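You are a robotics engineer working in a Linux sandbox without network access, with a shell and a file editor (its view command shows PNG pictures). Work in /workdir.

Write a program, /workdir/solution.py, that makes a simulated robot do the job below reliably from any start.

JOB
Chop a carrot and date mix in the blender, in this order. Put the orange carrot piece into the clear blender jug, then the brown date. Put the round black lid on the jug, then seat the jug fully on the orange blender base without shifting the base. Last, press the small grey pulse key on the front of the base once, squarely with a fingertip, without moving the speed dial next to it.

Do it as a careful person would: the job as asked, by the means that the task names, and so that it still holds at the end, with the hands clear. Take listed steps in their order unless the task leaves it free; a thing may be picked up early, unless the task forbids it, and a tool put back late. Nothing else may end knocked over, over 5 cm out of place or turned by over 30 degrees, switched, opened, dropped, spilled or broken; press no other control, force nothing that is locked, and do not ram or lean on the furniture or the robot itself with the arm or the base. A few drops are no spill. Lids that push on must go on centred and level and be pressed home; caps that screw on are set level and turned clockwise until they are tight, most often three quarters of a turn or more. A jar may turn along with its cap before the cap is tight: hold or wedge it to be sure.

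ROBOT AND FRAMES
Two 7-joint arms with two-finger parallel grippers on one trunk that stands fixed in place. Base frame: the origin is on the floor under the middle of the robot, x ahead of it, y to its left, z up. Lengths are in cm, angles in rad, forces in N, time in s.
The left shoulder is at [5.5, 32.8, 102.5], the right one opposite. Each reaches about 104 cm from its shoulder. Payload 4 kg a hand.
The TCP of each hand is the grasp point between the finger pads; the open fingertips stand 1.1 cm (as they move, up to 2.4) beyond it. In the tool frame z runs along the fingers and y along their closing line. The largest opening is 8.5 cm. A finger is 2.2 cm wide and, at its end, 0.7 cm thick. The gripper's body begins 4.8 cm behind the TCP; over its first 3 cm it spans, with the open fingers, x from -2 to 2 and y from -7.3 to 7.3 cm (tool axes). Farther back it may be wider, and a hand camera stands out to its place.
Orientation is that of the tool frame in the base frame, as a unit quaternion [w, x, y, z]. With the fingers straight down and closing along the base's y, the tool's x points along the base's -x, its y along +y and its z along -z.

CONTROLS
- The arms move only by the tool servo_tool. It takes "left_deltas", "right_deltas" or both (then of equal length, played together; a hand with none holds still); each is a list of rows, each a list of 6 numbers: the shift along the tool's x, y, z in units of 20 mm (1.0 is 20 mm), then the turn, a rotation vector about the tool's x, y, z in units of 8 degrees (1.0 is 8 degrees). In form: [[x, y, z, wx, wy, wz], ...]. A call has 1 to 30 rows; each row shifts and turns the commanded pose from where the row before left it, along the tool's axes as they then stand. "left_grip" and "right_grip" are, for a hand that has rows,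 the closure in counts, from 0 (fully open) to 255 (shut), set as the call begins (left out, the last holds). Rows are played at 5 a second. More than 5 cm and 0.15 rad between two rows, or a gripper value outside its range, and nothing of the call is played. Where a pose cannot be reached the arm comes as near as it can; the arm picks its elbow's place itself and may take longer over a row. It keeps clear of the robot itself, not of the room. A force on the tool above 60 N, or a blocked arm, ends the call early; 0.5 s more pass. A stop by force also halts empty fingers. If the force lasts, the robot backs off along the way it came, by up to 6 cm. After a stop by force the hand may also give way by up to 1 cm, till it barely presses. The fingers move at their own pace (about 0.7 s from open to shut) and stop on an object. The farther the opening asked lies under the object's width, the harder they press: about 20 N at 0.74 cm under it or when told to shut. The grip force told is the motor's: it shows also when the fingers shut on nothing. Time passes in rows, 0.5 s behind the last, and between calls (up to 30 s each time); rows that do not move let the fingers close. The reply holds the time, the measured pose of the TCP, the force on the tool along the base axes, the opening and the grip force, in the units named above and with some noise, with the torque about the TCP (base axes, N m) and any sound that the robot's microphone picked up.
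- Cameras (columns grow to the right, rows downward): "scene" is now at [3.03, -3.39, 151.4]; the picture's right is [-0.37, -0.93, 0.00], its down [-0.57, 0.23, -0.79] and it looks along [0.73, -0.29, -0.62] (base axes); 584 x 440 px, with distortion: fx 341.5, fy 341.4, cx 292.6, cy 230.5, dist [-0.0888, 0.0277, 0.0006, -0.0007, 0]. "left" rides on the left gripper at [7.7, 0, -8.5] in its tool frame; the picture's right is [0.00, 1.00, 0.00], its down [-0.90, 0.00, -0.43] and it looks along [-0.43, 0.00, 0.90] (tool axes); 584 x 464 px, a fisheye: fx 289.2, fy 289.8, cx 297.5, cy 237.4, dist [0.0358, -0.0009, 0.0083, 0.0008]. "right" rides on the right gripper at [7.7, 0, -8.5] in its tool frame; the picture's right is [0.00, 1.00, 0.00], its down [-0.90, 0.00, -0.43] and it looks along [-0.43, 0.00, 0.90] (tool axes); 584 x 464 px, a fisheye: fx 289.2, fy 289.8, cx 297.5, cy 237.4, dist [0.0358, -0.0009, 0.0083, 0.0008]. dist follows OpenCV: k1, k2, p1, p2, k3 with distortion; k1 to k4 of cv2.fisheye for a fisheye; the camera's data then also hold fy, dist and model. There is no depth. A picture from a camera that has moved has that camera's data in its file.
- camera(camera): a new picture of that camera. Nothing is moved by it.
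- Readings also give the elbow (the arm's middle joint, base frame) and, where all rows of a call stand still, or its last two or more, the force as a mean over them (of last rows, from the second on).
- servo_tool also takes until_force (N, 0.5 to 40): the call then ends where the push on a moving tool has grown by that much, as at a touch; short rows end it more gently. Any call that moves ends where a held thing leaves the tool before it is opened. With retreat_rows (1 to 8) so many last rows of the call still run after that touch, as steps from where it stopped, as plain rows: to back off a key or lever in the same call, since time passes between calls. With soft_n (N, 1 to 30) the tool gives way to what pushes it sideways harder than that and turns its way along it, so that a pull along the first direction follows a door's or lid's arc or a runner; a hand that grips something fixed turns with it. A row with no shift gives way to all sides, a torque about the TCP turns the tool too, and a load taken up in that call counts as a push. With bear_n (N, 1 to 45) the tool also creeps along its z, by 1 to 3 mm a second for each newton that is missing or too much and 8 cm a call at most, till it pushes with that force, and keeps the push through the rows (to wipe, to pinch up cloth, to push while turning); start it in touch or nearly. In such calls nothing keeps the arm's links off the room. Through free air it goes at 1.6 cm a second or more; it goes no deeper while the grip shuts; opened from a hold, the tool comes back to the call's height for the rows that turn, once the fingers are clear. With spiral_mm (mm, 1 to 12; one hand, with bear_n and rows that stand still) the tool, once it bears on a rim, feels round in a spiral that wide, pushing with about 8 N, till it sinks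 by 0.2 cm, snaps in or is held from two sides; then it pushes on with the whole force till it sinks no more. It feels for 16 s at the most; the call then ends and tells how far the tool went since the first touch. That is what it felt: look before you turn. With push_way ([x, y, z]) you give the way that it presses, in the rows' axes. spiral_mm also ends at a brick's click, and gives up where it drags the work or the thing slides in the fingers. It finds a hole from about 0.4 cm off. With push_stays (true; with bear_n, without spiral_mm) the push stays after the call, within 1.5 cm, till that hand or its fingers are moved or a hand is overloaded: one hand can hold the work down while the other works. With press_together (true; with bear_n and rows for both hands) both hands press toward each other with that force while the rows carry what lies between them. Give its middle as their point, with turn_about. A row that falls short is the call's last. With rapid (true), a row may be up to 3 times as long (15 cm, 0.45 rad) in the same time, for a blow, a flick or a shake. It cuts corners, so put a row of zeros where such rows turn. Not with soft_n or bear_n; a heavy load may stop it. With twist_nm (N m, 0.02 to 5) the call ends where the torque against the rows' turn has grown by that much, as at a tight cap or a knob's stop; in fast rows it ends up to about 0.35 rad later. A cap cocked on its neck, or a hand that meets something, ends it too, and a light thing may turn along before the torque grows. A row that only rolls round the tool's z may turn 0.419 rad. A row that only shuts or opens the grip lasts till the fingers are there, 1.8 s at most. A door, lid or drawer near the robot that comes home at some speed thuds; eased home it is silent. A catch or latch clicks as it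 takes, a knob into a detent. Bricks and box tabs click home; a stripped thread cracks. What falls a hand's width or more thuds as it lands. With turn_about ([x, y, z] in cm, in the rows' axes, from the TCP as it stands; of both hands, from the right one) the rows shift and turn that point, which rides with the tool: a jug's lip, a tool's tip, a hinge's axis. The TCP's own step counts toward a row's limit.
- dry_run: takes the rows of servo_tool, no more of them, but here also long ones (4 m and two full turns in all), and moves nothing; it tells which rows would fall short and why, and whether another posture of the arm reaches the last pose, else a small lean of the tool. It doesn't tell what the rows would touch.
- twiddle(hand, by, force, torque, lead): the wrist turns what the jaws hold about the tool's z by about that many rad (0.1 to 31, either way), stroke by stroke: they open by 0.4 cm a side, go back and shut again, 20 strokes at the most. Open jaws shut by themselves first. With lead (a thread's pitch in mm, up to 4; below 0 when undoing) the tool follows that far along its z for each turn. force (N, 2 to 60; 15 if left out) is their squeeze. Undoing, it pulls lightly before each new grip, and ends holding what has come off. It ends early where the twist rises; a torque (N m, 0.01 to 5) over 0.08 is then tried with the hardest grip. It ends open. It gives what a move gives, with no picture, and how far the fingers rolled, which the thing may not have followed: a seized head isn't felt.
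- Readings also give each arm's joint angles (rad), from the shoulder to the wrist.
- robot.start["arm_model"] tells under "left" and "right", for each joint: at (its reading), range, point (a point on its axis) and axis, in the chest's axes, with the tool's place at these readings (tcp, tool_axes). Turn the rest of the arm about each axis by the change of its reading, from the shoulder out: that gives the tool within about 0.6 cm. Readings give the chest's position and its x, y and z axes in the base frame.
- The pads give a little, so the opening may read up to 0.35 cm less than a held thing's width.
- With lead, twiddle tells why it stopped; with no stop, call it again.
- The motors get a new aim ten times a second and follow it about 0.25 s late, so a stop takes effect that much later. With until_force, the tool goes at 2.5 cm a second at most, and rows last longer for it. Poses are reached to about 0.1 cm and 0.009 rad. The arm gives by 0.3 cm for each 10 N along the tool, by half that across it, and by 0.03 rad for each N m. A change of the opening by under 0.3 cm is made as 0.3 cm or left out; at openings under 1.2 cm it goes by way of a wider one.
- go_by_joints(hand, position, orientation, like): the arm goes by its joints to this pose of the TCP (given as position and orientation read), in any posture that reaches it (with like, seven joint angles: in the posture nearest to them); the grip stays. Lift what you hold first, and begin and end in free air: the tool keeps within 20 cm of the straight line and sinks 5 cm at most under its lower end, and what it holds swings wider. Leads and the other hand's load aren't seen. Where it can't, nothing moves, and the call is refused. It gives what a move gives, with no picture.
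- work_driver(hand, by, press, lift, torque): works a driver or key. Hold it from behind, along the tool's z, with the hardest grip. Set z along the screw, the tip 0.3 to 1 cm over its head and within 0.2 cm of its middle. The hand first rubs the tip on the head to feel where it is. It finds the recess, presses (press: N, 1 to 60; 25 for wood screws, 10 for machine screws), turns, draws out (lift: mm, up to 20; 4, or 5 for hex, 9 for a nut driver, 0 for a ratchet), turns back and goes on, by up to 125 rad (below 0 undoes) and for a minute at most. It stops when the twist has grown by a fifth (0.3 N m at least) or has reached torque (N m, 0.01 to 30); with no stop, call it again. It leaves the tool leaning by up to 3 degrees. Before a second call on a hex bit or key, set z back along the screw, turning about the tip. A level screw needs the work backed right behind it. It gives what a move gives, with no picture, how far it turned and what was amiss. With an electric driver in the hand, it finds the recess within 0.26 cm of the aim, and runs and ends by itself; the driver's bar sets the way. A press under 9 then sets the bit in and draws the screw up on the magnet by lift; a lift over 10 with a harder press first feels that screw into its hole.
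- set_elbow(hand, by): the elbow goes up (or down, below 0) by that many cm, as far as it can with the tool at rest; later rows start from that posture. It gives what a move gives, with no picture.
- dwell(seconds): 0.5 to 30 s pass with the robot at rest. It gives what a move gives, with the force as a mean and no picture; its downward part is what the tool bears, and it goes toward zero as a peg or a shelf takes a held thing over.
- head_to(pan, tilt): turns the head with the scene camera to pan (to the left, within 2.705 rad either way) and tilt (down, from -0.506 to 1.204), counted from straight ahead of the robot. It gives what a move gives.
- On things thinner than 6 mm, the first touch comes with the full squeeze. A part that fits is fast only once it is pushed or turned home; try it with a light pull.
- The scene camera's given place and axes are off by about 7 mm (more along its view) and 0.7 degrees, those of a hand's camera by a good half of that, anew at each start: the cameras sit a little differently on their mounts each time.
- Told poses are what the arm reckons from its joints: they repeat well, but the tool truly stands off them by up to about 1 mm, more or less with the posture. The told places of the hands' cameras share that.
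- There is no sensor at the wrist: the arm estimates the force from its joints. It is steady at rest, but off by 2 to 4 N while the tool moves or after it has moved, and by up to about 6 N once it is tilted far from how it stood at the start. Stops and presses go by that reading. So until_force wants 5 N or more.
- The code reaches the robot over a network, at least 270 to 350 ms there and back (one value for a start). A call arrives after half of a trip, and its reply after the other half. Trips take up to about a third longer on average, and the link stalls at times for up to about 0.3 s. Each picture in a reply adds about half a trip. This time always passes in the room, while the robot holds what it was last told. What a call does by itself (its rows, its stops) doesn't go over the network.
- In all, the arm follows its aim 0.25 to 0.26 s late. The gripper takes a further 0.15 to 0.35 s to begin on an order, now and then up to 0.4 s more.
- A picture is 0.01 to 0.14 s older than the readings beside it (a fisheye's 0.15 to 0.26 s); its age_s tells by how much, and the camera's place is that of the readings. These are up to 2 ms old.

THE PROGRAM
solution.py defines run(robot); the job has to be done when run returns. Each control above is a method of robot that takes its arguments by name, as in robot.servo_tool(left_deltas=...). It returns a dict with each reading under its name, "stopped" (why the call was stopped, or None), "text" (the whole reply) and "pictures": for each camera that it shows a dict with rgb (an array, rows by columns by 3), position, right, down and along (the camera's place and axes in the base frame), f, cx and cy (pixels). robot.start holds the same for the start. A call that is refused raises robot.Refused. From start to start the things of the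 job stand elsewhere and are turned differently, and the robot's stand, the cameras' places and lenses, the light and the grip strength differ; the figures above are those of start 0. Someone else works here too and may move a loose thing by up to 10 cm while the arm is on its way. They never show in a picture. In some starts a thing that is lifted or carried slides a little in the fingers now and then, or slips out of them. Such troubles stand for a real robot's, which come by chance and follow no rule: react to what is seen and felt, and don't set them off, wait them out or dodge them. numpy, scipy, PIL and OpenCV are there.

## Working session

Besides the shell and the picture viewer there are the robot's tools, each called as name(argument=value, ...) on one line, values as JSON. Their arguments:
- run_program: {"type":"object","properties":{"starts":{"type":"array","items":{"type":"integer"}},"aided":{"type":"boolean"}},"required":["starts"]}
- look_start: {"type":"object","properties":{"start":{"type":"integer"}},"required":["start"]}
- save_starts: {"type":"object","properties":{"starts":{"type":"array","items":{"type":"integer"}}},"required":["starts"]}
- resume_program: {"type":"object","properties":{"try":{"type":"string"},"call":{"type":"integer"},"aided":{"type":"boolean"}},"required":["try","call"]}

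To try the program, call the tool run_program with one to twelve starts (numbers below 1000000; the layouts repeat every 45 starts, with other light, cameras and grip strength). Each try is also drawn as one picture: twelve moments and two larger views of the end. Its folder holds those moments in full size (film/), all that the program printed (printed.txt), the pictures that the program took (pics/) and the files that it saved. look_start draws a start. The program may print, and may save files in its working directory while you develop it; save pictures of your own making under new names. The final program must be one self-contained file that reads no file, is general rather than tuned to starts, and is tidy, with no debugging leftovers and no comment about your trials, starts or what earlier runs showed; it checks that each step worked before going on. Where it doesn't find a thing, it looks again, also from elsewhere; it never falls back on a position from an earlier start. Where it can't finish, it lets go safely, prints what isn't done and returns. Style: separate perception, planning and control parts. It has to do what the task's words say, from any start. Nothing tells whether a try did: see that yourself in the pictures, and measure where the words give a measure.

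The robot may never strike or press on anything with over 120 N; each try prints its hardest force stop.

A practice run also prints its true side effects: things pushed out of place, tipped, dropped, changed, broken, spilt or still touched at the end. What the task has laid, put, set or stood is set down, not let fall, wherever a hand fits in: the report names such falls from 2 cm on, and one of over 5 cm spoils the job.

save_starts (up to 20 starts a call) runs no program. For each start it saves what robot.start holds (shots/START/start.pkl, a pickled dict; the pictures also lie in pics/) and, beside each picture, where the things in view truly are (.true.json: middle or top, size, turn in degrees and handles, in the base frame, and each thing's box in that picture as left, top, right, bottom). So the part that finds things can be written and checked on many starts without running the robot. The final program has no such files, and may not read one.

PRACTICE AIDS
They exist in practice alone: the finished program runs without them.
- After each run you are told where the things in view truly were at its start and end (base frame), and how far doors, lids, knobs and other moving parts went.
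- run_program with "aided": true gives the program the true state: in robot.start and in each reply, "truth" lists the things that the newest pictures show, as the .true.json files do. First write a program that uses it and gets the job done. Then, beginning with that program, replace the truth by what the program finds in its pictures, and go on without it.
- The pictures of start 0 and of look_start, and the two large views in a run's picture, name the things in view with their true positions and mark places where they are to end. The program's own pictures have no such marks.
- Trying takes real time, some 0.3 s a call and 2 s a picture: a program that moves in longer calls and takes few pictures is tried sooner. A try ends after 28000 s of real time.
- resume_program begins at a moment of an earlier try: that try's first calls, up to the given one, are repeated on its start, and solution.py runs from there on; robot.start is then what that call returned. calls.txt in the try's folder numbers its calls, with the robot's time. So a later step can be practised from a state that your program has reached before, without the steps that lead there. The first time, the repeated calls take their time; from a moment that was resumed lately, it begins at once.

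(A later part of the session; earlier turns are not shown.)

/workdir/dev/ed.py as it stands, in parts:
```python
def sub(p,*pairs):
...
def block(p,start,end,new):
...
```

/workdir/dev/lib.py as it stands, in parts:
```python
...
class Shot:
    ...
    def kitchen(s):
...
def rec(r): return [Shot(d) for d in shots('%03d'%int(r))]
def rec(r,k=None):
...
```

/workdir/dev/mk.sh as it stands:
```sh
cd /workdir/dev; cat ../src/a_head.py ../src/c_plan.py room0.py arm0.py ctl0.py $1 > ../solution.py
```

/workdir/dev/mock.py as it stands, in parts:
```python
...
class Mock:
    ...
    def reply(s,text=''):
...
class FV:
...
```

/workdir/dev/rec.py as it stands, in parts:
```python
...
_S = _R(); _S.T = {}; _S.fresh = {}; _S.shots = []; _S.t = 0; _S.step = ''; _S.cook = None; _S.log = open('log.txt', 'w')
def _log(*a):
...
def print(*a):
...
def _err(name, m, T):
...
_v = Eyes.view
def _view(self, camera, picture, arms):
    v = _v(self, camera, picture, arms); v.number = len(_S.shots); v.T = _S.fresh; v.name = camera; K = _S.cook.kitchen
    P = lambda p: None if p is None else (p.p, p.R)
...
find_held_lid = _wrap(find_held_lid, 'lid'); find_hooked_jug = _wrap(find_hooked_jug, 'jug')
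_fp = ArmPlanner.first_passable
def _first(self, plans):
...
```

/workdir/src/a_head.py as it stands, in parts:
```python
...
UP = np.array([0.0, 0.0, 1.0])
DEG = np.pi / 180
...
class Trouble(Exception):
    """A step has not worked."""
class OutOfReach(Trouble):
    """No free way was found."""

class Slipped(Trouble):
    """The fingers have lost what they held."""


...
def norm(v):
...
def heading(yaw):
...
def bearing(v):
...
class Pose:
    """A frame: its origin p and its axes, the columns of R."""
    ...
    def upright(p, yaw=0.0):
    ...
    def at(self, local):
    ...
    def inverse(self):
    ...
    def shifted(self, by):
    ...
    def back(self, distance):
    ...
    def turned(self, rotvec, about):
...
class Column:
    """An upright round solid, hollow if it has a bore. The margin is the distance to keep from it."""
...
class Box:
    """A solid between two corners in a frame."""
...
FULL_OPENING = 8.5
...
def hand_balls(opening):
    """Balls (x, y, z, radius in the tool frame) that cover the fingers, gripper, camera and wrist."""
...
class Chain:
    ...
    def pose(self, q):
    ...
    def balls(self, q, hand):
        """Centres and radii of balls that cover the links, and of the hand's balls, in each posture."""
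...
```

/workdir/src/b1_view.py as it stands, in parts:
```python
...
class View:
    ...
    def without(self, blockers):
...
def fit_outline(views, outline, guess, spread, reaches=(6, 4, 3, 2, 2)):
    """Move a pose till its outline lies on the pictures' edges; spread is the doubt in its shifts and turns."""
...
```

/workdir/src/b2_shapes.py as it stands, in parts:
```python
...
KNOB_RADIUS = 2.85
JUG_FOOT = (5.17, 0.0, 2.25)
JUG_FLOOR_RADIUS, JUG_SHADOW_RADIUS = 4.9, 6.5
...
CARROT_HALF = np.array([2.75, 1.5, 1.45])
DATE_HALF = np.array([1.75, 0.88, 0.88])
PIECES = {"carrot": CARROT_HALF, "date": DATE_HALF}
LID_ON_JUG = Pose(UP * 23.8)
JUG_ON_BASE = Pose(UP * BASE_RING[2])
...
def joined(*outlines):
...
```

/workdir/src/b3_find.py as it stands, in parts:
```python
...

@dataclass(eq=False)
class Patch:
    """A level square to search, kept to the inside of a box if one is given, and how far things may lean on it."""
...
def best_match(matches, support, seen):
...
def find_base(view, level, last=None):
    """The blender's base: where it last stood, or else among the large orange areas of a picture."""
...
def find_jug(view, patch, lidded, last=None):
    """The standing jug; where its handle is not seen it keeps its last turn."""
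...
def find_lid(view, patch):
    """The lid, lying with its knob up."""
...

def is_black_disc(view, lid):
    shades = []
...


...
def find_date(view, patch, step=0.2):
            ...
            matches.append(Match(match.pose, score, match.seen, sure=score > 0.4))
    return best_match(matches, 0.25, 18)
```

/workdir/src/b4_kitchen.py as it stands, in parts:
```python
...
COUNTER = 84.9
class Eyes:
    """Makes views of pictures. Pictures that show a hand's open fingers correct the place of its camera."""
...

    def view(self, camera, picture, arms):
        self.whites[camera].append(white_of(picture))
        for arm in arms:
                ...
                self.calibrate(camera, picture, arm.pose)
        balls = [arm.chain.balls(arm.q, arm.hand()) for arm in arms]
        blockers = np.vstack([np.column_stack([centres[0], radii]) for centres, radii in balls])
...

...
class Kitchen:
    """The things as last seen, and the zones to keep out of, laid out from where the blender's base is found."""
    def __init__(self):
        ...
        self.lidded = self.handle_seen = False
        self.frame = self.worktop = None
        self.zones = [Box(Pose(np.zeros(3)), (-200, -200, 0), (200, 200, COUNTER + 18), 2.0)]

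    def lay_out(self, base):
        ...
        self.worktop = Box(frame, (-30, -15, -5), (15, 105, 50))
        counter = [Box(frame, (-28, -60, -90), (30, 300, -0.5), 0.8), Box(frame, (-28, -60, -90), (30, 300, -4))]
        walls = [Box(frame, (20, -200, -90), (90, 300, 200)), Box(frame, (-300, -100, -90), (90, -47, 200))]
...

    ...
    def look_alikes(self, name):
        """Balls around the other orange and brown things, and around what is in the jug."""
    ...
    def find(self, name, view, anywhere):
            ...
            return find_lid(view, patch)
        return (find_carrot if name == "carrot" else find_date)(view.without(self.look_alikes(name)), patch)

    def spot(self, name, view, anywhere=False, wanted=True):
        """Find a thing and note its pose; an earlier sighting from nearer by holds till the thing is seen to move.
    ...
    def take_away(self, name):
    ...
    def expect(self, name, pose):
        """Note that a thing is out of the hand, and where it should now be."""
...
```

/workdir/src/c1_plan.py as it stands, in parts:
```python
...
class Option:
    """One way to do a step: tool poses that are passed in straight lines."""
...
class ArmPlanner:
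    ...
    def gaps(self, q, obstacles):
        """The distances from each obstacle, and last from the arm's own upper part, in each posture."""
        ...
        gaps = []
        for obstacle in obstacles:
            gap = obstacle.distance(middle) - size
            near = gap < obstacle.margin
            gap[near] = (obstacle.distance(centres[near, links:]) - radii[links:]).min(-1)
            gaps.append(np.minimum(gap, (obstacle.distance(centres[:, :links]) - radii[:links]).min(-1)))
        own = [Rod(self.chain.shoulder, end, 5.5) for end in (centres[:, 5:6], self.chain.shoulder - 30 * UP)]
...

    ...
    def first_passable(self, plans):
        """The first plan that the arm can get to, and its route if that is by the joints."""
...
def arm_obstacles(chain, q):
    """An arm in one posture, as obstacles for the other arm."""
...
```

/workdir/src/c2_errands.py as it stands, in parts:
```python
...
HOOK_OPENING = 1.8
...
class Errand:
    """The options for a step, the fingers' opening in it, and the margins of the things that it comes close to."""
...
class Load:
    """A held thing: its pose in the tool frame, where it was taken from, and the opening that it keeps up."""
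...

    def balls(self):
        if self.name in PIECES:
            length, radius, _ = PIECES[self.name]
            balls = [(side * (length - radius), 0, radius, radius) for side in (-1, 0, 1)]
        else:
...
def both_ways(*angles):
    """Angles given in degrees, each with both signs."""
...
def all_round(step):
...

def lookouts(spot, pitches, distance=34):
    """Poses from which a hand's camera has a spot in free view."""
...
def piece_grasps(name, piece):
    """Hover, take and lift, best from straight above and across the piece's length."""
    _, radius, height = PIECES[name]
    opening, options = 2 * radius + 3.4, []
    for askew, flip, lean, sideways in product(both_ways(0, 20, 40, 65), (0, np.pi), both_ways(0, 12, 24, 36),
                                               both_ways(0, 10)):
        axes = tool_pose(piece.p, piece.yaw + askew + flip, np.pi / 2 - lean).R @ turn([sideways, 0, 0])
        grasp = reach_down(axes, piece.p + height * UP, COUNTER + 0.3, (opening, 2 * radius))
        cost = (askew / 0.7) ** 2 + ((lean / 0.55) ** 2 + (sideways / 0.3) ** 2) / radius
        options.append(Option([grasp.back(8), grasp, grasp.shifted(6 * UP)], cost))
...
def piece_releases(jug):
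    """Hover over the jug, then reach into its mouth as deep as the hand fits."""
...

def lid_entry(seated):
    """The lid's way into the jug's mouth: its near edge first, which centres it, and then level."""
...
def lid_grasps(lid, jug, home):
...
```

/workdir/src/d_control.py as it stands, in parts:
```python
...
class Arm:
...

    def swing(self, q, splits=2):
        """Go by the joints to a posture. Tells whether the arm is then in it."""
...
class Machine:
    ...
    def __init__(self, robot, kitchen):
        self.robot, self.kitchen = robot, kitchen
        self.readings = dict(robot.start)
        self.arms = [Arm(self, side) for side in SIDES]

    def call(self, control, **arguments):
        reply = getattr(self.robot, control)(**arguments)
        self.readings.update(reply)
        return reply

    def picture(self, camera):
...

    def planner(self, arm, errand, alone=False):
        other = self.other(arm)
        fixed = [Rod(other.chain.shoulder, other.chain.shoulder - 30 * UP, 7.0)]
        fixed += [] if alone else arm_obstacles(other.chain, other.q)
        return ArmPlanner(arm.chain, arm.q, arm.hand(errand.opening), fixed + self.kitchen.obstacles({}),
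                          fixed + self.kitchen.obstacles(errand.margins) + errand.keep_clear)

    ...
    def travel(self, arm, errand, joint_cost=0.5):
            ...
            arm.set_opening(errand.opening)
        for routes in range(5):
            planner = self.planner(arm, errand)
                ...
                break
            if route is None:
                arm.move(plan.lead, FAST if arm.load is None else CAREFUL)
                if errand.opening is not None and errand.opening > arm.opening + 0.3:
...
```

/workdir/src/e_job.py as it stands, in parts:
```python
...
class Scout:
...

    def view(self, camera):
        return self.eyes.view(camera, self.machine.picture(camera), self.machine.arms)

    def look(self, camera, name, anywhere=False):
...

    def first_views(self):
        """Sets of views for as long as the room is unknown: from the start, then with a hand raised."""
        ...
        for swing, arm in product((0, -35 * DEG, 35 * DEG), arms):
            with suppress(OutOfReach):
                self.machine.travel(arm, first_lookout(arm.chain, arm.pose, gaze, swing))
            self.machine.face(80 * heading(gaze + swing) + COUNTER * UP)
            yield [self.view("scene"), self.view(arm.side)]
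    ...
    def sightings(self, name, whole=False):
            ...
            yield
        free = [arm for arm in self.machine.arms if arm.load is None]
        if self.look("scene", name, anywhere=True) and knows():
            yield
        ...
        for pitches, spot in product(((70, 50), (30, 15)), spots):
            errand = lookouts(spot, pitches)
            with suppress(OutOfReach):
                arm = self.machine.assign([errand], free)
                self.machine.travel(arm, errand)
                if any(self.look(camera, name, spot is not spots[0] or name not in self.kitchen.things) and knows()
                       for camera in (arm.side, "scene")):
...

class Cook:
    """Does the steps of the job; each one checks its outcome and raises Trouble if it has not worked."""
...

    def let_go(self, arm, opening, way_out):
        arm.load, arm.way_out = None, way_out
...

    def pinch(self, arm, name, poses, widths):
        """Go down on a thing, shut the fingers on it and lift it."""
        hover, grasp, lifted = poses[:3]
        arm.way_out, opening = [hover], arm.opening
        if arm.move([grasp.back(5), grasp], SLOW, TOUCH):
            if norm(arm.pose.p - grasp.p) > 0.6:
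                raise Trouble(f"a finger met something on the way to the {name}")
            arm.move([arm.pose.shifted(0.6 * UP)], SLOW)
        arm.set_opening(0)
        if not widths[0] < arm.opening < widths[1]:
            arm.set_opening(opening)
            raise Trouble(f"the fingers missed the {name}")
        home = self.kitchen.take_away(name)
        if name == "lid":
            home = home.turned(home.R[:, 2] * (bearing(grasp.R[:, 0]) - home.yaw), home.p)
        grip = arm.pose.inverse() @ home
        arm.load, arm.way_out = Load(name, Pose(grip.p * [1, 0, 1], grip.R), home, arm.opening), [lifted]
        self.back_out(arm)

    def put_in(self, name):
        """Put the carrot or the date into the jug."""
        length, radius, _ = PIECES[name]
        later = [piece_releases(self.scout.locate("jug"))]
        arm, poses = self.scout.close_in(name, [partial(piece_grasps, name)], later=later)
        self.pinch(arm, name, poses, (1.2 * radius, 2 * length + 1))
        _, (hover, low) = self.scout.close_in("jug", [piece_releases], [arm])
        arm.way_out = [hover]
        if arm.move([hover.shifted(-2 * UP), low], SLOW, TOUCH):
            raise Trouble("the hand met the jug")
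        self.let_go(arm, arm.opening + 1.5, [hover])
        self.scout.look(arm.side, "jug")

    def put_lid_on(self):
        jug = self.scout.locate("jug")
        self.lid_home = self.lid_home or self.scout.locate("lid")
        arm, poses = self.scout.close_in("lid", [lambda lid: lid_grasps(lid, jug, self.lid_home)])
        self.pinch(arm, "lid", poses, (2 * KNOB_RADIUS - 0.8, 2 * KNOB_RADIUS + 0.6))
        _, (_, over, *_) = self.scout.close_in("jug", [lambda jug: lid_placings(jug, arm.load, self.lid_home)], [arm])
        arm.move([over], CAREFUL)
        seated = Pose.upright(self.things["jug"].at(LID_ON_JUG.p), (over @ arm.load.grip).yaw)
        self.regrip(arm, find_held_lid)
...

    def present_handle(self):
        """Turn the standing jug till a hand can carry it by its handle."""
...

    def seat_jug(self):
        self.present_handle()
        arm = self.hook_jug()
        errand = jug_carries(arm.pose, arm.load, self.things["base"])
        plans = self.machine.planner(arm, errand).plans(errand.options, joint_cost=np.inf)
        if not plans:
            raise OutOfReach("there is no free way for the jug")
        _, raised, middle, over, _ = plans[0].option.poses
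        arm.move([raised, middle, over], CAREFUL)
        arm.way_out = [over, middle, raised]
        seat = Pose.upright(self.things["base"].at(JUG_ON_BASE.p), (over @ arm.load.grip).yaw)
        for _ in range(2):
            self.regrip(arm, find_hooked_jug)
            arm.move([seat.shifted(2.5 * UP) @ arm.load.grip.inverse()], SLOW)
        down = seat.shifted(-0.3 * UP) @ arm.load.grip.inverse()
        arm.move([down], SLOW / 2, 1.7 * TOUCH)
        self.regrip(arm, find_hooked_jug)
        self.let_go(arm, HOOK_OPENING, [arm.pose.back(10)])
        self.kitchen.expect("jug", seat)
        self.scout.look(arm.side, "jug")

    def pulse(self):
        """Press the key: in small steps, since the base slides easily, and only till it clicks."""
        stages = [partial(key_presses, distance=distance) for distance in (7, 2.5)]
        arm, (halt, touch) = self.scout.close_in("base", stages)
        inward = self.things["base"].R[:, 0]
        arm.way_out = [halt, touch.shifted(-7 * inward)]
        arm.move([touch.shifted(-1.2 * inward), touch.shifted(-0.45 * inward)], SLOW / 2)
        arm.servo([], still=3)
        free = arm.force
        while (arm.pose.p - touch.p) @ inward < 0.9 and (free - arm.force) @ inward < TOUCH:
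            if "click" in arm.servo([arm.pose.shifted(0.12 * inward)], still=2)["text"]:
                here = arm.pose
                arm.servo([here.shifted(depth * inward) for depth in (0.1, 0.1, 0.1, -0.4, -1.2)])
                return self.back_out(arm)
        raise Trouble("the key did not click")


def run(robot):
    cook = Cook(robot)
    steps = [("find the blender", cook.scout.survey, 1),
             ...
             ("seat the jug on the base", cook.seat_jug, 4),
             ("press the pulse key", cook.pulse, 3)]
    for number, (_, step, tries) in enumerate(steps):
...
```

View /tmp/a.png

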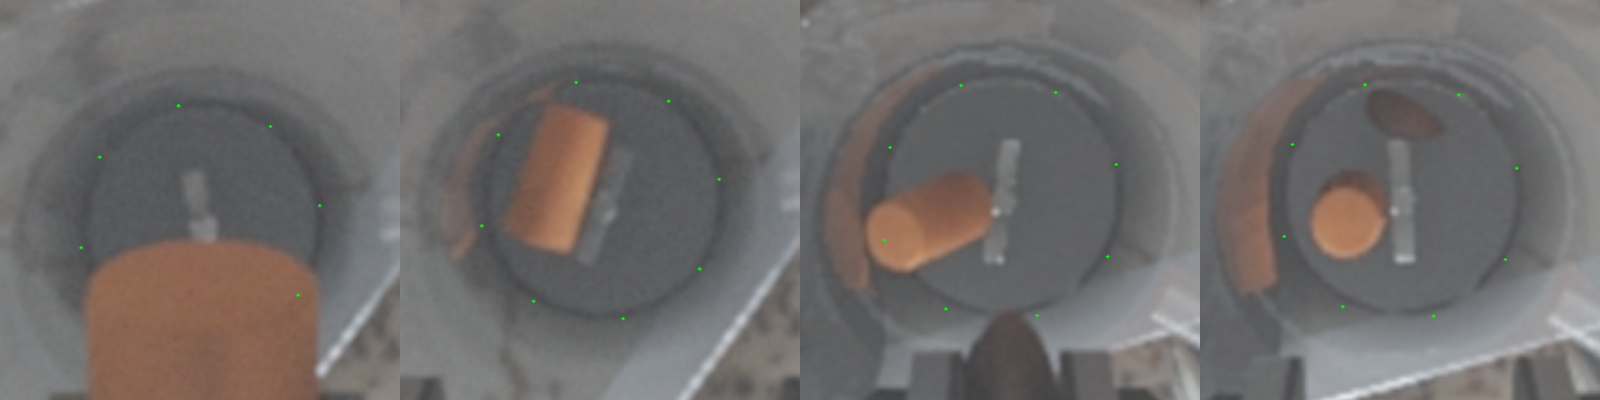

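```bash
cd /workdir/dev
python - <<'E'
from ed import *
sub('a_head.py','''class Slipped(Trouble):''','''class Missed(Trouble):
    """A thing has not come to its place, but may stay in the hand for another go."""


class Slipped(Trouble):''','''@dataclass(eq=False)
class Rod:''','''class Drop(Box):
    """Room in which a load would fall to the floor if it slipped; only the load is to keep out of it."""


@dataclass(eq=False)
class Rod:''')
sub('b2_shapes.py','DATE_HALF = np.array([1.75, 0.88, 0.88])','DATE_HALF = np.array([1.75, 0.8, 0.75])')
sub('b3_find.py','''def is_black_disc''','''def find_lid_on_jug(view, jug):
    """The jug by its own outline, and the pose of the lid on it."""
    own = joined(foot_outline, wall_outline, handle_outline)
    match = find_jug(view, Patch(jug.p, 4), True, jug)
    if match is None or not match.whole:
        return None
    jug = best_match([fit_outline([view], own, match.pose, (0.5, 0.5, 0.2, 0, 0, 0.06))], 0.5, 80)
    lid = find_lid(view, Patch(match.pose.at(LID_ON_JUG.p), 4, lean=0.06))
    return jug and lid and (jug.pose, lid.pose)


def find_jug_on_base(view, jug, base):
    jug, base = find_jug(view, Patch(jug.p, 4, lean=0.06), True, jug), find_base(view, base.p[2], base)
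    return jug and base and jug.whole and (base.pose, jug.pose)


def is_black_disc''','''    return best_match(matches, 0.25, 18)
''','''    return best_match(matches, 0.25, 18)


def find_piece(name, view, patch):
    return (find_carrot if name == "carrot" else find_date)(view, patch)


def find_in_jug(name, view, jug):
    floor = jug.at(JUG_FOOT[2] * UP)
    return find_piece(name, view, Patch(floor, 9, Column(floor - UP, JUG_FLOOR_RADIUS, 10)))
''')
sub('b4_kitchen.py','''    def view(self, camera, picture, arms):
''','''    def view(self, camera, picture, arms, of_load=False):
        """A view without the parts that the arms hide; their loads hide things too, unless the view is of them."""
''','arm.chain.balls(arm.q, arm.hand()) for arm in arms','arm.chain.balls(arm.q, hand_balls(arm.opening) if of_load else arm.hand()) for arm in arms',
'(find_carrot if name == "carrot" else find_date)(view.without(self.look_alikes(name)), patch)','find_piece(name, view.without(self.look_alikes(name)), patch)',
'self.frame = self.worktop = None','self.frame = self.worktop = self.drop = None',
'''        counter = [Box''','''        self.drop = Box(frame, (-300, -300, -90), (-28, 300, 200), 7.0)
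        counter = [Box''')
sub('c1_plan.py','''        for obstacle in obstacles:
            gap = obstacle''','''        for obstacle in obstacles:
            if isinstance(obstacle, Drop):
                gaps.append(np.maximum(obstacle.distance(centres[:, -1]), 0))
                continue
            gap = obstacle''')
sub('c2_errands.py','for side in (-1, 0, 1)]','for side in (-1, 1, 0)]','''    def balls(self):
''','''    def balls(self):
        """Balls that cover the thing, the last one in its middle."""
''','''    _, radius, height = PIECES[name]
    opening, options = 2 * radius + 3.4, []''','''    length, radius, height = PIECES[name]
    opening, options = 2 * np.hypot(length, radius) + 0.7, []''','both_ways(0, 10)):','both_ways(0, 8)):','COUNTER + 0.3, (opening','COUNTER + 0.15 * height, (opening',
'((lean / 0.55) ** 2 + (sideways / 0.3) ** 2) / radius','(lean / 0.55) ** 2 / radius + (sideways / 0.2 / radius) ** 2',
'''def lid_entry''','''def set_downs(load):
    """Bring a load over the place where it was taken, or over a free place near it."""
    shifts = [np.zeros(3)] + [radius * heading(yaw) for radius in (3, 7, 12) for yaw in all_round(45)]
    return Errand([Option([load.home.shifted(shift + 3 * UP) @ load.grip.inverse()], 0.05 * norm(shift)) for shift in shifts])


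def lid_entry''')
sub('d_control.py','''        self.readings = dict(robot.start)
''','''        self.readings = dict(robot.start)
        self.clicks = 0
''','''        self.readings.update(reply)
''','''        self.readings.update(reply)
        self.clicks += "click" in reply["text"]
''','''    def planner(self, arm, errand, alone=False):''','''    def holder(self, name):
        return next((arm for arm in self.arms if arm.load and arm.load.name == name), None)

    def free_arms(self):
        return [arm for arm in self.arms if arm.load is None]

    def planner(self, arm, errand, alone=False, over_counter=False):''',
'''        fixed += [] if alone else arm_obstacles(other.chain, other.q)
''','''        fixed += [] if alone else arm_obstacles(other.chain, other.q)
        fixed += [self.kitchen.drop] if over_counter else []
''')
block('d_control.py','        for routes in range(5):','            if route is None:','''        loaded = over_counter = arm.load is not None
        for routes in range(6):
            planner = self.planner(arm, errand, over_counter=over_counter)
            plan, route = planner.first_passable(planner.plans(errand.options, joint_cost + routes + loaded))
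            if plan is None and not over_counter:
                break
            if plan is None:
                over_counter = False
                continue
''')
sub('d_control.py','FAST if arm.load is None else CAREFUL','CAREFUL if loaded else FAST')
sub('e_job.py','''    def view(self, camera):
        return self.eyes.view(camera, self.machine.picture(camera), self.machine.arms)
''','''    def view(self, camera, of_load=False):
        return self.eyes.view(camera, self.machine.picture(camera), self.machine.arms, of_load)
''','''        free = [arm for arm in self.machine.arms if arm.load is None]
''','','''            errand = lookouts(spot, pitches)
            with suppress(OutOfReach):
                arm = self.machine.assign([errand], free)
                self.machine.travel(arm, errand)
''','''            with suppress(OutOfReach):
                arm = self.aim_hand(spot, pitches)
''','''    def first_views(self):''','''    def aim_hand(self, spot, pitches, distance=34):
        errand = lookouts(spot, pitches, distance)
        arm = self.machine.assign([errand], self.machine.free_arms())
        self.machine.travel(arm, errand)
        return arm

    def check_unmoved(self, name, camera):
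        before = self.kitchen.things[name]
        self.kitchen.spot(name, self.view(camera))
        if norm(self.kitchen.things[name].p - before.p) > 1.2:
            raise Missed(f"the {name} has been moved")

    def side_looks(self, spot, finder):
        """Yields what a finder makes of looks at a spot from several sides."""
        for pitches, distance in (((25, 35, 15), 38), ((40, 50), 42), ((12, 20, 30), 46)):
            with suppress(OutOfReach):
                if found := finder(self.view(self.aim_hand(spot, pitches, distance).side)):
                    yield found

    def first_views(self):''')
sub('c2_errands.py','pitches, distance=34','pitches, distance')
block('e_job.py','class Cook:','    def let_go','''def sits_in(pose, seat, play):
    """Whether a thing is level and down in its seat, within that sideways play."""
    offset = pose.p - seat.p
    return norm(offset[:2]) < play and offset[2] < 0.5 and pose.tilt < 3.5 * DEG


class Cook:
    """Does the steps of the job; each one checks its outcome and raises Trouble if it has not worked."""

    def __init__(self, robot):
        self.kitchen = Kitchen()
        self.machine = Machine(robot, self.kitchen)
        self.scout = Scout(self.machine, Eyes(robot.start["pictures"]))
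        self.things = self.kitchen.things
        self.lid_home = None
        self.lid_press = 12.0
        self.key_touched = False

    def attempt(self, step, tries):
        """Do a step, and do it again from a safe state if it fails."""
        for left in reversed(range(tries)):
            try:
                return step()
            except (Trouble, self.machine.robot.Refused) as trouble:
                print(f"Trouble: {trouble}.")
                self.make_safe(keep_load=left and isinstance(trouble, Missed))
                if not left or self.key_touched:
                    raise

    def make_safe(self, keep_load):
        """Take the hands out of tight places, and put back what they hold."""
        for arm, action in product(self.machine.arms, [self.back_out] if keep_load else [self.back_out, self.put_back]):
            try:
                action(arm)
            except Slipped:
                self.note_loss(arm)
            except (Trouble, self.machine.robot.Refused) as trouble:
                print(f"Trouble: {trouble}.")

    def back_out(self, arm):
        way, arm.way_out = arm.way_out, []
        if way:
            arm.move(way, CAREFUL)

    def note_loss(self, arm):
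        load, arm.load = arm.load, None
        self.kitchen.expect(load.name, Pose(np.r_[arm.pose.p[:2], COUNTER]))

    def put_back(self, arm):
        load = arm.load
        if load is None:
            return
        arm.check_hold()
        if load.name == "jug":
            over = load.home.shifted(3 * UP) @ load.grip.inverse()
            arm.move([over.shifted(UP * max(arm.pose.p[2] - over.p[2], 0)), over], CAREFUL)
        else:
            over, = self.machine.travel(arm, set_downs(load))
        arm.move([over.shifted(-3.2 * UP)], SLOW / 2, 1.7 * TOUCH)
        self.kitchen.expect(load.name, arm.pose @ load.grip)
        self.let_go(arm, HOOK_OPENING if load.name == "jug" else arm.opening + 2, [arm.pose.back(10)])

''')
block('e_job.py','    def pinch(self','    def present_handle','''    def pinch(self, arm, name, poses, widths):
        """Go down on a thing, shut the fingers on it and lift it."""
        hover, grasp, lifted = poses[:3]
        arm.way_out, opening = [hover], arm.opening
        if arm.move([grasp.back(5), grasp], SLOW, TOUCH):
            if norm(arm.pose.p - grasp.p) > 0.5:
                raise Trouble(f"a finger met something on the way to the {name}")
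            arm.move([arm.pose.shifted(0.3 * UP)], SLOW)
        arm.set_opening(0)
        if not widths[0] < arm.opening < widths[1]:
            arm.set_opening(opening)
            raise Trouble(f"the fingers missed the {name}")
        thing = self.kitchen.take_away(name)
        if name == "lid":
            thing = thing.turned(thing.R[:, 2] * (bearing(grasp.R[:, 0]) - thing.yaw), thing.p)
        grip = arm.pose.inverse() @ thing
        home = Pose.upright(thing.p if thing.p[2] < COUNTER + 5 else self.lid_home.p, thing.yaw)
        arm.load, arm.way_out = Load(name, Pose(grip.p * [1, 0, 1], grip.R), home, arm.opening), [lifted]
        self.back_out(arm)
        return arm

    def regrip(self, arm, finder):
        """See how the held thing now lies in the hand."""
        view = self.scout.view(arm.side, of_load=True)
        match = finder(view, arm.pose @ arm.load.grip)
        if match is None or match.pose.tilt > 20 * DEG:
            raise Trouble(f"the {arm.load.name} does not lie right in the hand")
        arm.load.grip = arm.pose.inverse() @ match.pose
        return view

    def take_piece(self, name):
        length, radius, _ = PIECES[name]
        later = [piece_releases(self.scout.locate("jug"))]
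        arm, poses = self.scout.close_in(name, [partial(piece_grasps, name)], later=later)
        return self.pinch(arm, name, poses, (1.15 * radius, 2 * length + 1))

    def put_in(self, name):
        """Put the carrot or the date into the jug."""
        arm = self.machine.holder(name) or self.take_piece(name)
        try:
            _, (hover, low) = self.scout.close_in("jug", [piece_releases], [arm])
            arm.way_out = [hover]
            if arm.move([hover.shifted(-2 * UP), low], SLOW, TOUCH):
                raise Missed("the hand met the jug")
            self.scout.check_unmoved("jug", arm.side)
        except Slipped:
            if norm((arm.pose.p - self.things["jug"].p)[:2]) > 12:
                raise
        self.note_loss(arm)
        self.let_go(arm, arm.opening + 1.5, arm.way_out)
        self.check_in_jug(arm, name)

    def check_in_jug(self, arm, name):
        """A piece is in the jug if it is seen there, or if it left the hand in the mouth and is not seen outside."""
        jug = self.things["jug"]
        if not find_in_jug(name, self.scout.view(arm.side), jug):
            for camera in (arm.side, "scene"):
                self.kitchen.spot(name, self.scout.view(camera), anywhere=True, wanted=False)
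            if norm((self.things[name].p - jug.p)[:2]) > JUG_FLOOR_RADIUS:
                raise Trouble(f"the {name} is not in the jug")
        self.kitchen.take_away(name)

    def take_lid(self):
        jug = self.scout.locate("jug")
        self.lid_home = self.lid_home or self.scout.locate("lid")
        arm, poses = self.scout.close_in("lid", [lambda lid: lid_grasps(lid, jug, self.lid_home)])
        return self.pinch(arm, "lid", poses, (2 * KNOB_RADIUS - 0.8, 2 * KNOB_RADIUS + 0.6))

    def put_lid_on(self):
        arm = self.machine.holder("lid") or self.take_lid()
        _, (_, over, *_) = self.scout.close_in("jug", [lambda jug: lid_placings(jug, arm.load, self.lid_home)], [arm])
        seated = Pose.upright(self.things["jug"].at(LID_ON_JUG.p), (over @ arm.load.grip).yaw)
        first, *entry = lid_entry(seated)
        arm.move([over], CAREFUL)
        self.regrip(arm, find_held_lid)
        arm.way_out = [over]
        arm.carry([first], SLOW)
        self.scout.check_unmoved("jug", "scene")
        self.regrip(arm, find_held_lid)
        arm.way_out = [arm.pose, over]
        if arm.carry([first] + entry, SLOW / 2, TOUCH):
            raise Missed("the lid met the jug's rim")
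        if not arm.carry([seated.shifted(-2 * UP)], SLOW / 4, self.lid_press):
            raise Missed("the lid has not come to bear on the jug")
        self.kitchen.lidded = True
        self.let_go(arm, FULL_OPENING, [arm.pose.back(8)])
        self.check_lid()

    def check_lid(self):
        jug, lid = self.things["jug"], None
        for jug, lid in islice(self.scout.side_looks(jug.at(14 * UP), partial(find_lid_on_jug, jug=jug)), 2):
            self.kitchen.expect("jug", jug)
            if sits_in(lid, jug @ LID_ON_JUG, 0.8):
                return
        self.kitchen.lidded = False
        self.kitchen.expect("lid", lid or jug @ LID_ON_JUG)
        self.lid_press = min(self.lid_press + 14, 40)
        raise Trouble("the lid is not home")

''')
block('e_job.py','    def seat_jug(self','def run(robot)','''    def seat_jug(self):
        self.present_handle()
        arm = self.hook_jug()
        errand = jug_carries(arm.pose, arm.load, self.things["base"])
        plans = self.machine.planner(arm, errand).plans(errand.options, joint_cost=np.inf)
        if not plans:
            raise OutOfReach("there is no free way for the jug")
        _, raised, middle, over, _ = plans[0].option.poses
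        arm.move([raised, middle, over], CAREFUL)
        arm.way_out = [over, middle, raised]
        self.scout.check_unmoved("base", "scene")
        self.lower_jug(arm, Pose.upright(self.things["base"].at(JUG_ON_BASE.p), (over @ arm.load.grip).yaw))
        self.kitchen.expect("jug", arm.pose @ arm.load.grip)
        self.let_go(arm, HOOK_OPENING, [arm.pose.back(10)])
        self.check_jug()

    def lower_jug(self, arm, seat):
        """Lower the jug into the base's ring; where it lands on the ring, try again a little aside."""
        for aside in [np.zeros(3), *0.7 * heading(all_round(90))]:
            for _ in range(2):
                self.regrip(arm, find_hooked_jug)
                arm.carry([seat.shifted(aside + 2.5 * UP)], SLOW)
            arm.carry([seat.shifted(aside - 0.3 * UP)], SLOW / 2, 1.7 * TOUCH)
            self.regrip(arm, find_hooked_jug)
            if sits_in(arm.pose @ arm.load.grip, seat, 2.0):
                return
            arm.move([arm.pose.shifted(2.8 * UP)], SLOW)
        raise Trouble("the jug does not go down into the base")

    def check_jug(self):
        finder = partial(find_jug_on_base, jug=self.things["jug"], base=self.things["base"])
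        for base, jug in islice(self.scout.side_looks(self.things["jug"].at(6 * UP), finder), 2):
            self.kitchen.expect("jug", jug)
            if sits_in(jug, base @ JUG_ON_BASE, 1.1):
                return
        raise Trouble("the jug is not seated")

    def pulse(self):
        """Press the key: in small steps, since the base slides easily, and only till it clicks."""
        stages = [partial(key_presses, distance=distance) for distance in (7, 2.5)]
        arm, (halt, touch) = self.scout.close_in("base", stages)
        inward, clicks = self.things["base"].R[:, 0], self.machine.clicks
        arm.way_out = [halt, touch.shifted(-7 * inward)]
        arm.move([touch.shifted(-1.2 * inward), touch.shifted(-0.45 * inward)], SLOW / 2)
        arm.servo([], still=3)
        free = arm.force
        while not self.key_touched and (arm.pose.p - touch.p) @ inward < 0.9:
            arm.servo([arm.pose.shifted(0.12 * inward)], still=2)
            self.key_touched = self.machine.clicks > clicks or (free - arm.force) @ inward > TOUCH
        if self.machine.clicks == clicks:
            raise Trouble("the key did not click")
        arm.servo([arm.pose.shifted(depth * inward) for depth in (0.1, 0.1, 0.1, -0.4, -1.2)])
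        self.back_out(arm)

    def stand_back(self):
        arm = self.machine.arms[0]
        with suppress(OutOfReach):
            self.machine.travel(arm, lookouts(self.things["jug"].p, (20, 35, 5), 42))


''')
sub('e_job.py','''cook.pulse, 3)]''','''cook.pulse, 3),
             ("take the hand away", cook.stand_back, 1)]''')
sub('d_control.py','''    def swing(self''','''    def carry(self, poses, step, until_force=None):
        """Move such that the load passes these poses."""
        return self.move([pose @ self.load.grip.inverse() for pose in poses], step, until_force)

    def swing(self''')
sub('/workdir/dev/rec.py','def _view(self, camera, picture, arms):\n    v = _v(self, camera, picture, arms)','def _view(self, camera, picture, arms, *a):\n    v = _v(self, camera, picture, arms, *a)',
'_fp = ArmPlanner','''_si = sits_in
def sits_in(pose, seat, play):
    ok = _si(pose, seat, play); _log('      SITS', ok, pose.p - seat.p, 'tilt %.1f' % (pose.tilt / DEG), [(n, _S.fresh[n].get('centre', _S.fresh[n].get('top')), _S.fresh[n].get('tilt')) for n in ('blender lid', 'blender jar mouth', 'blender drive') if n in _S.fresh]); return ok
_fj = find_in_jug
def find_in_jug(name, view, jug):
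    m = _fj(name, view, jug); _log('      INJUG', view.number, name, _err(name, m, view.T)); return m
_fp = ArmPlanner''')
E
cat > mock_more.py <<'E'
FV.fisheye=False
def view(self,c,pic,arms,*a): v=FV(c,arms); v.first=pic is not None; return v
Eyes.view=view
Mock.camera=lambda s,camera:(s.n.__setitem__('pics',s.n['pics']+1),{'pictures':{camera:None},'text':''})[1]
lib.find_in_jug=lambda *a: True
lib.find_lid_on_jug=lambda v,jug:(M.T['jug'],M.T['jug']@LID_ON_JUG)
lib.find_jug_on_base=lambda v,jug,base:(base,jug)
_st=Mock.servo_tool
def st2(s,**a):
    r=_st(s,**a)
    if a.get('until_force')==12: r['stopped']='changed by as much as was asked'
    return r
Mock.servo_tool=st2
E
export OMP_NUM_THREADS=1; (python mock.py 0 1 2 > o0.txt 2>&1 &  python mock.py 26 43 6 > o1.txt 2>&1; wait); cat o0.txt o1.txt; sh build.sh
```

```text
0 3 Done.
     lrlrrrr {'servo': 67, 'joints': 6, 'pics': 24} t 225 cpu 12 gap (1.9, 'right', 6, 'pulse') [1.2, 3.8, 0.4, 2.3, 1.8, 0.3]
1 -5 Done.
     lrrrrrr {'servo': 63, 'joints': 2, 'pics': 24} t 204 cpu 15 gap (1.9, 'right', 6, 'pulse') [1.3, 1.0, 0.4, 2.3, 1.4, 0.2]
2 48 Done.
     lllllll {'servo': 64, 'joints': 2, 'pics': 24} t 207 cpu 12 gap (0.8, 'left', 2, 'carrot') [1.7, 1.7, 0.4, 1.4, 1.4, 0.1]
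26 -41 Done.
     lrrrrrr {'servo': 70, 'joints': 9, 'pics': 26} t 237 cpu 22 gap (1.3, 'right', 2, 'carrot') [1.1, 2.6, 0.4, 1.9, 1.8, 0.2]
43 2 Done.
     lrlrrrr {'servo': 66, 'joints': 5, 'pics': 24} t 214 cpu 11 gap (1.9, 'right', 6, 'pulse') [1.2, 4.1, 0.5, 2.2, 1.8, 0.2]
6 47 Done.
     lllllrr {'servo': 63, 'joints': 2, 'pics': 24} t 209 cpu 10 gap (1.3, 'left', 2, 'carrot') [1.3, 0.4, 0.5, 1.4, 1.9, 0.1]
2048 solution.py
```

run_program(starts=[1,2,0,26], aided=true)

```text
start 1: the program ran to its end; ended at 168 s after 75 calls; force stops 0; side effects: none; picture: runs/019_start1/film.png
truly, at the start (base frame, cm): carrot piece middle [61.1, -1.4, 86.3], turned 175.0 degrees; blender jar middle [57.4, -49.5, 97.5], turned 130.0 degrees; date middle [66.8, 8.9, 85.8], turned 158.0 degrees; blender lid middle [60.0, -18.9, 87.5], turned 83.0 degrees; blender pulse key middle [65.3, -73.7, 96.4], slid to -0.0 (shut 0.0, open 0.4); blender speed dial middle [65.2, -67.5, 95.7], turned to 0.0 degrees (shut 0.0, open 100.0); blender beater middle [59.1, -48.1, 88.0], turned to -0.0 degrees (shut 0.0, open 360.0); faceted water tumbler middle [76.2, 35.4, 93.8], turned 175.0 degrees; juicer switch middle [73.4, -45.5, 91.5], turned to -0.0 degrees (shut 0.0, open 44.0)
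truly, at the end (base frame, cm): carrot piece middle [58.8, -45.4, 88.5], turned -83.0 degrees; blender jar middle [57.5, -49.5, 97.5], turned 128.0 degrees; date middle [67.0, 8.7, 85.8], turned -171.0 degrees; blender lid middle [60.0, -18.9, 87.5], turned 83.0 degrees; blender jar mouth top [59.2, -48.1, 109.9], turned 128.0 degrees; blender drive top [76.1, -70.7, 101.5], turned -95.0 degrees; blender pulse key middle [65.3, -73.7, 96.4], slid to -0.0 (shut 0.0, open 0.4); blender speed dial middle [65.2, -67.5, 95.7], turned to 0.0 degrees (shut 0.0, open 100.0); cutlery basket middle [81.5, -13.0, 91.5], turned 175.0 degrees; faceted water tumbler middle [84.2, 29.5, 93.8], turned 175.0 degrees; faceted water tumbler middle [76.2, 35.4, 93.8], turned 175.0 degrees; round glass drainer middle [84.3, 38.0, 94.4], turned 175.0 degrees; faceted water tumbler middle [92.3, 35.3, 93.8], turned 175.0 degrees; faceted water tumbler middle [79.3, 44.9, 93.8], turned 175.0 degrees
truly, parts that move: blender pulse key slides from 0 (shut) to 4 (open) mm: -0 at the start, -0 to -0 on the way, -0 at the end; blender speed dial turns from 0 (shut) to 100 (open) degrees: 0 at the start, 0 to 0 on the way, 0 at the end; blender beater turns from 0 (shut) to 360 (open) degrees: -0 at the start, -0 to 40.9 on the way, 40.9 at the end; juicer switch turns from 0 (shut) to 44 (open) degrees: -0 at the start, -0 to -0 on the way, -0 at the end
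Trouble: the fingers missed the date.
Trouble: the date was not found.
Trouble: the date was not found.
Trouble: the date was not found.
Trouble: the date was not found.
Not done: put the date into the jug; put the lid on; seat the jug on the base; press the pulse key; take the hand away.
t 167 real 296 cpu 31 pics 35

start 2: the program ran to its end; ended at 362 s after 124 calls; force stops 0; side effects: none; picture: runs/019_start2/film.png
truly, at the start (base frame, cm): carrot piece middle [29.8, 51.0, 86.3], turned -133.0 degrees; blender jar middle [65.9, 19.0, 97.5], turned -178.0 degrees; date middle [43.2, 47.0, 85.8], turned -154.0 degrees; blender lid middle [49.5, 36.1, 87.5], turned -133.0 degrees; blender jar mouth top [65.8, 21.2, 109.9], turned -178.0 degrees; blender drive top [94.1, 21.0, 101.5], turned -43.0 degrees; blender speed dial middle [84.9, 14.3, 95.7], turned to 0.0 degrees (shut 0.0, open 100.0); 10 litre water bottle middle [72.5, -27.7, 108.0], turned -133.0 degrees; 20 litre water bottle middle [50.2, -35.7, 111.0], turned -133.0 degrees; steel table spoon middle [47.7, 56.3, 94.1], turned 48.0 degrees; steel table spoon middle [53.9, 55.7, 94.1], turned 119.0 degrees; steel table spoon middle [46.6, 62.4, 94.1], turned -24.0 degrees; cutlery basket middle [51.3, 60.2, 91.5], turned -133.0 degrees; steel table spoon middle [56.4, 61.3, 94.0], turned -169.0 degrees; deep plastic bowl middle [62.1, -58.2, 115.4], turned -133.0 degrees; dish liquid bottle middle [34.3, -44.2, 102.9], turned -103.0 degrees
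truly, at the end (base frame, cm): carrot piece middle [63.7, 21.2, 89.4], turned -50.0 degrees; blender jar middle [65.8, 19.0, 97.5], turned -178.0 degrees; date middle [68.3, 20.6, 87.7], turned 165.0 degrees; blender lid middle [65.7, 21.4, 111.3], turned -137.0 degrees; blender jar mouth top [65.7, 21.3, 109.9], turned -178.0 degrees; blender drive top [94.1, 21.0, 101.5], turned -43.0 degrees; blender pulse key middle [89.9, 10.6, 96.4], slid to -0.0 (shut 0.0, open 0.4); blender speed dial middle [84.9, 14.3, 95.7], turned to 0.0 degrees (shut 0.0, open 100.0); 10 litre water bottle middle [72.5, -27.7, 108.0], turned -133.0 degrees; 20 litre water bottle middle [50.2, -35.7, 111.0], turned -133.0 degrees; blender beater middle [65.7, 21.3, 88.0], turned to 43.8 degrees (shut 0.0, open 360.0); juicer switch middle [72.4, 34.1, 91.5], turned to -0.0 degrees (shut 0.0, open 44.0); deep plastic bowl middle [62.1, -58.2, 115.4], turned -133.0 degrees; dish liquid bottle middle [34.3, -44.2, 102.9], turned -103.0 degrees; centrifugal juicer middle [70.0, 44.1, 102.9], turned -43.0 degrees; two-tier dish rack middle [62.1, -58.2, 102.6], turned -133.0 degrees
truly, parts that move: blender speed dial turns from 0 (shut) to 100 (open) degrees: 0 at the start, 0 to 0 on the way, 0 at the end; blender beater turns from 0 (shut) to 360 (open) degrees: -0 at the start, -0 to 43.8 on the way, 43.8 at the end; juicer switch turns from 0 (shut) to 44 (open) degrees: -0 at the start, -0 to -0 on the way, -0 at the end; blender pulse key slides from 0 (shut) to 4 (open) mm: -0 at the start, -0 to -0 on the way, -0 at the end
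Trouble: the jug was not found.
Trouble: the jug was not found.
Trouble: the jug was not found.
Trouble: the jug was not found.
Not done: seat the jug on the base; press the pulse key; take the hand away.
t 361 real 691 cpu 53 pics 47

start 0: the program ran to its end; ended at 472 s after 181 calls; force stops 0; side effects: date was dropped, not set down; blender lid was dropped, not set down; picture: runs/019_start0/film.png
truly, at the start (base frame, cm): carrot piece middle [54.5, 10.1, 86.3], turned -177.0 degrees; blender jar middle [57.6, -38.1, 97.5], turned 138.0 degrees; date middle [72.9, 16.2, 85.8], turned 74.0 degrees; blender lid middle [58.1, -14.4, 87.5], turned -177.0 degrees; blender jar mouth top [59.2, -36.4, 109.9], turned 138.0 degrees; blender drive top [79.2, -56.4, 101.5], turned -87.0 degrees; blender beater middle [59.2, -36.4, 88.0], turned to -0.0 degrees (shut 0.0, open 360.0); faceted water tumbler middle [64.2, 48.7, 93.8], turned -177.0 degrees; faceted water tumbler middle [73.0, 43.9, 93.8], turned -177.0 degrees; juicer switch middle [72.9, -31.9, 91.5], turned to -0.0 degrees (shut 0.0, open 44.0); faceted water tumbler middle [65.9, 58.5, 93.8], turned -177.0 degrees; 10 litre water bottle middle [29.6, -75.9, 108.0], turned -177.0 degrees; 20 litre water bottle middle [8.0, -65.9, 111.0], turned -177.0 degrees
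truly, at the end (base frame, cm): carrot piece middle [60.9, -37.9, 90.8], turned -82.0 degrees; blender jar middle [57.6, -38.1, 97.5], turned 138.0 degrees; blender lid middle [59.3, -36.5, 111.3], turned 157.0 degrees; blender jar mouth top [59.2, -36.4, 109.9], turned 138.0 degrees; blender drive top [79.2, -56.4, 101.5], turned -87.0 degrees; blender pulse key middle [68.9, -60.9, 96.4], slid to -0.0 (shut 0.0, open 0.4); blender speed dial middle [67.9, -54.8, 95.7], turned to 0.0 degrees (shut 0.0, open 100.0); blender beater middle [59.2, -36.4, 88.0], turned to 0.4 degrees (shut 0.0, open 360.0); juicer switch middle [72.9, -31.9, 91.5], turned to -0.0 degrees (shut 0.0, open 44.0); steel table spoon middle [70.9, 1.2, 94.1], turned 3.0 degrees; steel table spoon middle [74.5, 6.4, 94.1], turned -69.0 degrees; blender middle [79.1, -56.4, 93.9], turned -87.0 degrees; centrifugal juicer middle [78.2, -23.1, 102.9], turned -87.0 degrees; steel table spoon middle [74.9, -3.6, 94.1], turned 75.0 degrees; steel table spoon middle [80.4, 4.7, 94.0], turned -141.0 degrees; cutlery basket middle [76.3, 1.5, 91.5], turned -177.0 degrees
truly, parts that move: blender beater turns from 0 (shut) to 360 (open) degrees: -0 at the start, -0 to 0.4 on the way, 0.4 at the end; juicer switch turns from 0 (shut) to 44 (open) degrees: -0 at the start, -0 to -0 on the way, -0 at the end; blender pulse key slides from 0 (shut) to 4 (open) mm: -0 at the start, -0 to -0 on the way, -0 at the end; blender speed dial turns from 0 (shut) to 100 (open) degrees: 0 at the start, 0 to 0 on the way, 0 at the end
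Trouble: the lid does not lie right in the hand.
Trouble: the jug was not found.
Trouble: the jug was not found.
Trouble: the jug was not found.
Trouble: the jug was not found.
Not done: seat the jug on the base; press the pulse key; take the hand away.
t 470 real 1044 cpu 73 pics 64

start 26: the program ran to its end; ended at 270 s after 104 calls; force stops 0; side effects: none; picture: runs/019_start26/film.png
truly, at the start (base frame, cm): carrot piece middle [51.1, -37.5, 86.3], turned 139.0 degrees; blender jar middle [20.1, -74.5, 97.5], turned 94.0 degrees; date middle [58.2, -43.9, 85.8], turned -136.0 degrees; blender lid middle [36.8, -57.7, 87.5], turned 139.0 degrees; blender jar mouth top [22.4, -74.3, 109.9], turned 94.0 degrees; blender drive top [23.0, -102.6, 101.5], turned -131.0 degrees; blender speed dial middle [16.0, -93.7, 95.7], turned to 0.0 degrees (shut 0.0, open 100.0); steel table spoon middle [56.9, -55.3, 94.1], turned -41.0 degrees; steel table spoon middle [63.0, -53.9, 94.1], turned -113.0 degrees; steel table spoon middle [56.5, -61.5, 94.1], turned 31.0 degrees; steel table spoon middle [66.1, -59.2, 94.0], turned 175.0 degrees; cutlery basket middle [61.0, -58.8, 91.5], turned 139.0 degrees; steel table spoon middle [62.1, -63.8, 94.0], turned 103.0 degrees; faceted water tumbler middle [87.8, -25.8, 93.8], turned 139.0 degrees; faceted water tumbler middle [84.7, -16.3, 93.8], turned 139.0 degrees
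truly, at the end (base frame, cm): carrot piece middle [20.6, -72.2, 90.3], turned 26.0 degrees; blender jar middle [20.1, -74.5, 97.5], turned 94.0 degrees; date middle [23.9, -77.8, 87.5], turned -147.0 degrees; blender lid middle [22.5, -74.3, 111.3], turned 109.0 degrees; blender jar mouth top [22.4, -74.3, 109.9], turned 94.0 degrees; blender drive top [23.0, -102.6, 101.5], turned -131.0 degrees; blender pulse key middle [12.5, -98.8, 96.4], slid to -0.0 (shut 0.0, open 0.4); blender speed dial middle [16.0, -93.7, 95.7], turned to 0.0 degrees (shut 0.0, open 100.0); juicer switch middle [35.5, -80.6, 91.5], turned to -0.0 degrees (shut 0.0, open 44.0); 10 litre water bottle middle [-26.3, -82.5, 108.0], turned 139.0 degrees; blender middle [22.9, -102.6, 93.9], turned -131.0 degrees; small pail middle [4.0, -113.9, 103.0], turned 139.0 degrees; milk powder tin middle [4.0, -113.9, 90.7], turned -171.0 degrees; centrifugal juicer middle [45.3, -77.9, 102.9], turned -131.0 degrees; 20 litre water bottle middle [-35.0, -60.4, 111.0], turned 139.0 degrees
truly, parts that move: blender speed dial turns from 0 (shut) to 100 (open) degrees: 0 at the start, 0 to 0 on the way, 0 at the end; tin low cupboard door turns from 0 (shut) to 100 (open) degrees: 0 at the start, 0 to 0 on the way, 0 at the end; juicer switch turns from 0 (shut) to 44 (open) degrees: -0 at the start, -0 to -0 on the way, -0 at the end; blender beater turns from 0 (shut) to 360 (open) degrees: -0 at the start, -41.4 to -0 on the way, -41.4 at the end; blender pulse key slides from 0 (shut) to 4 (open) mm: -0 at the start, -0 to -0 on the way, -0 at the end
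Trouble: the jug was not found.
Trouble: the jug was not found.
Trouble: the jug was not found.
Trouble: the jug was not found.
Not done: seat the jug on the base; press the pulse key; take the hand away.
t 268 real 521 cpu 50 pics 40
```

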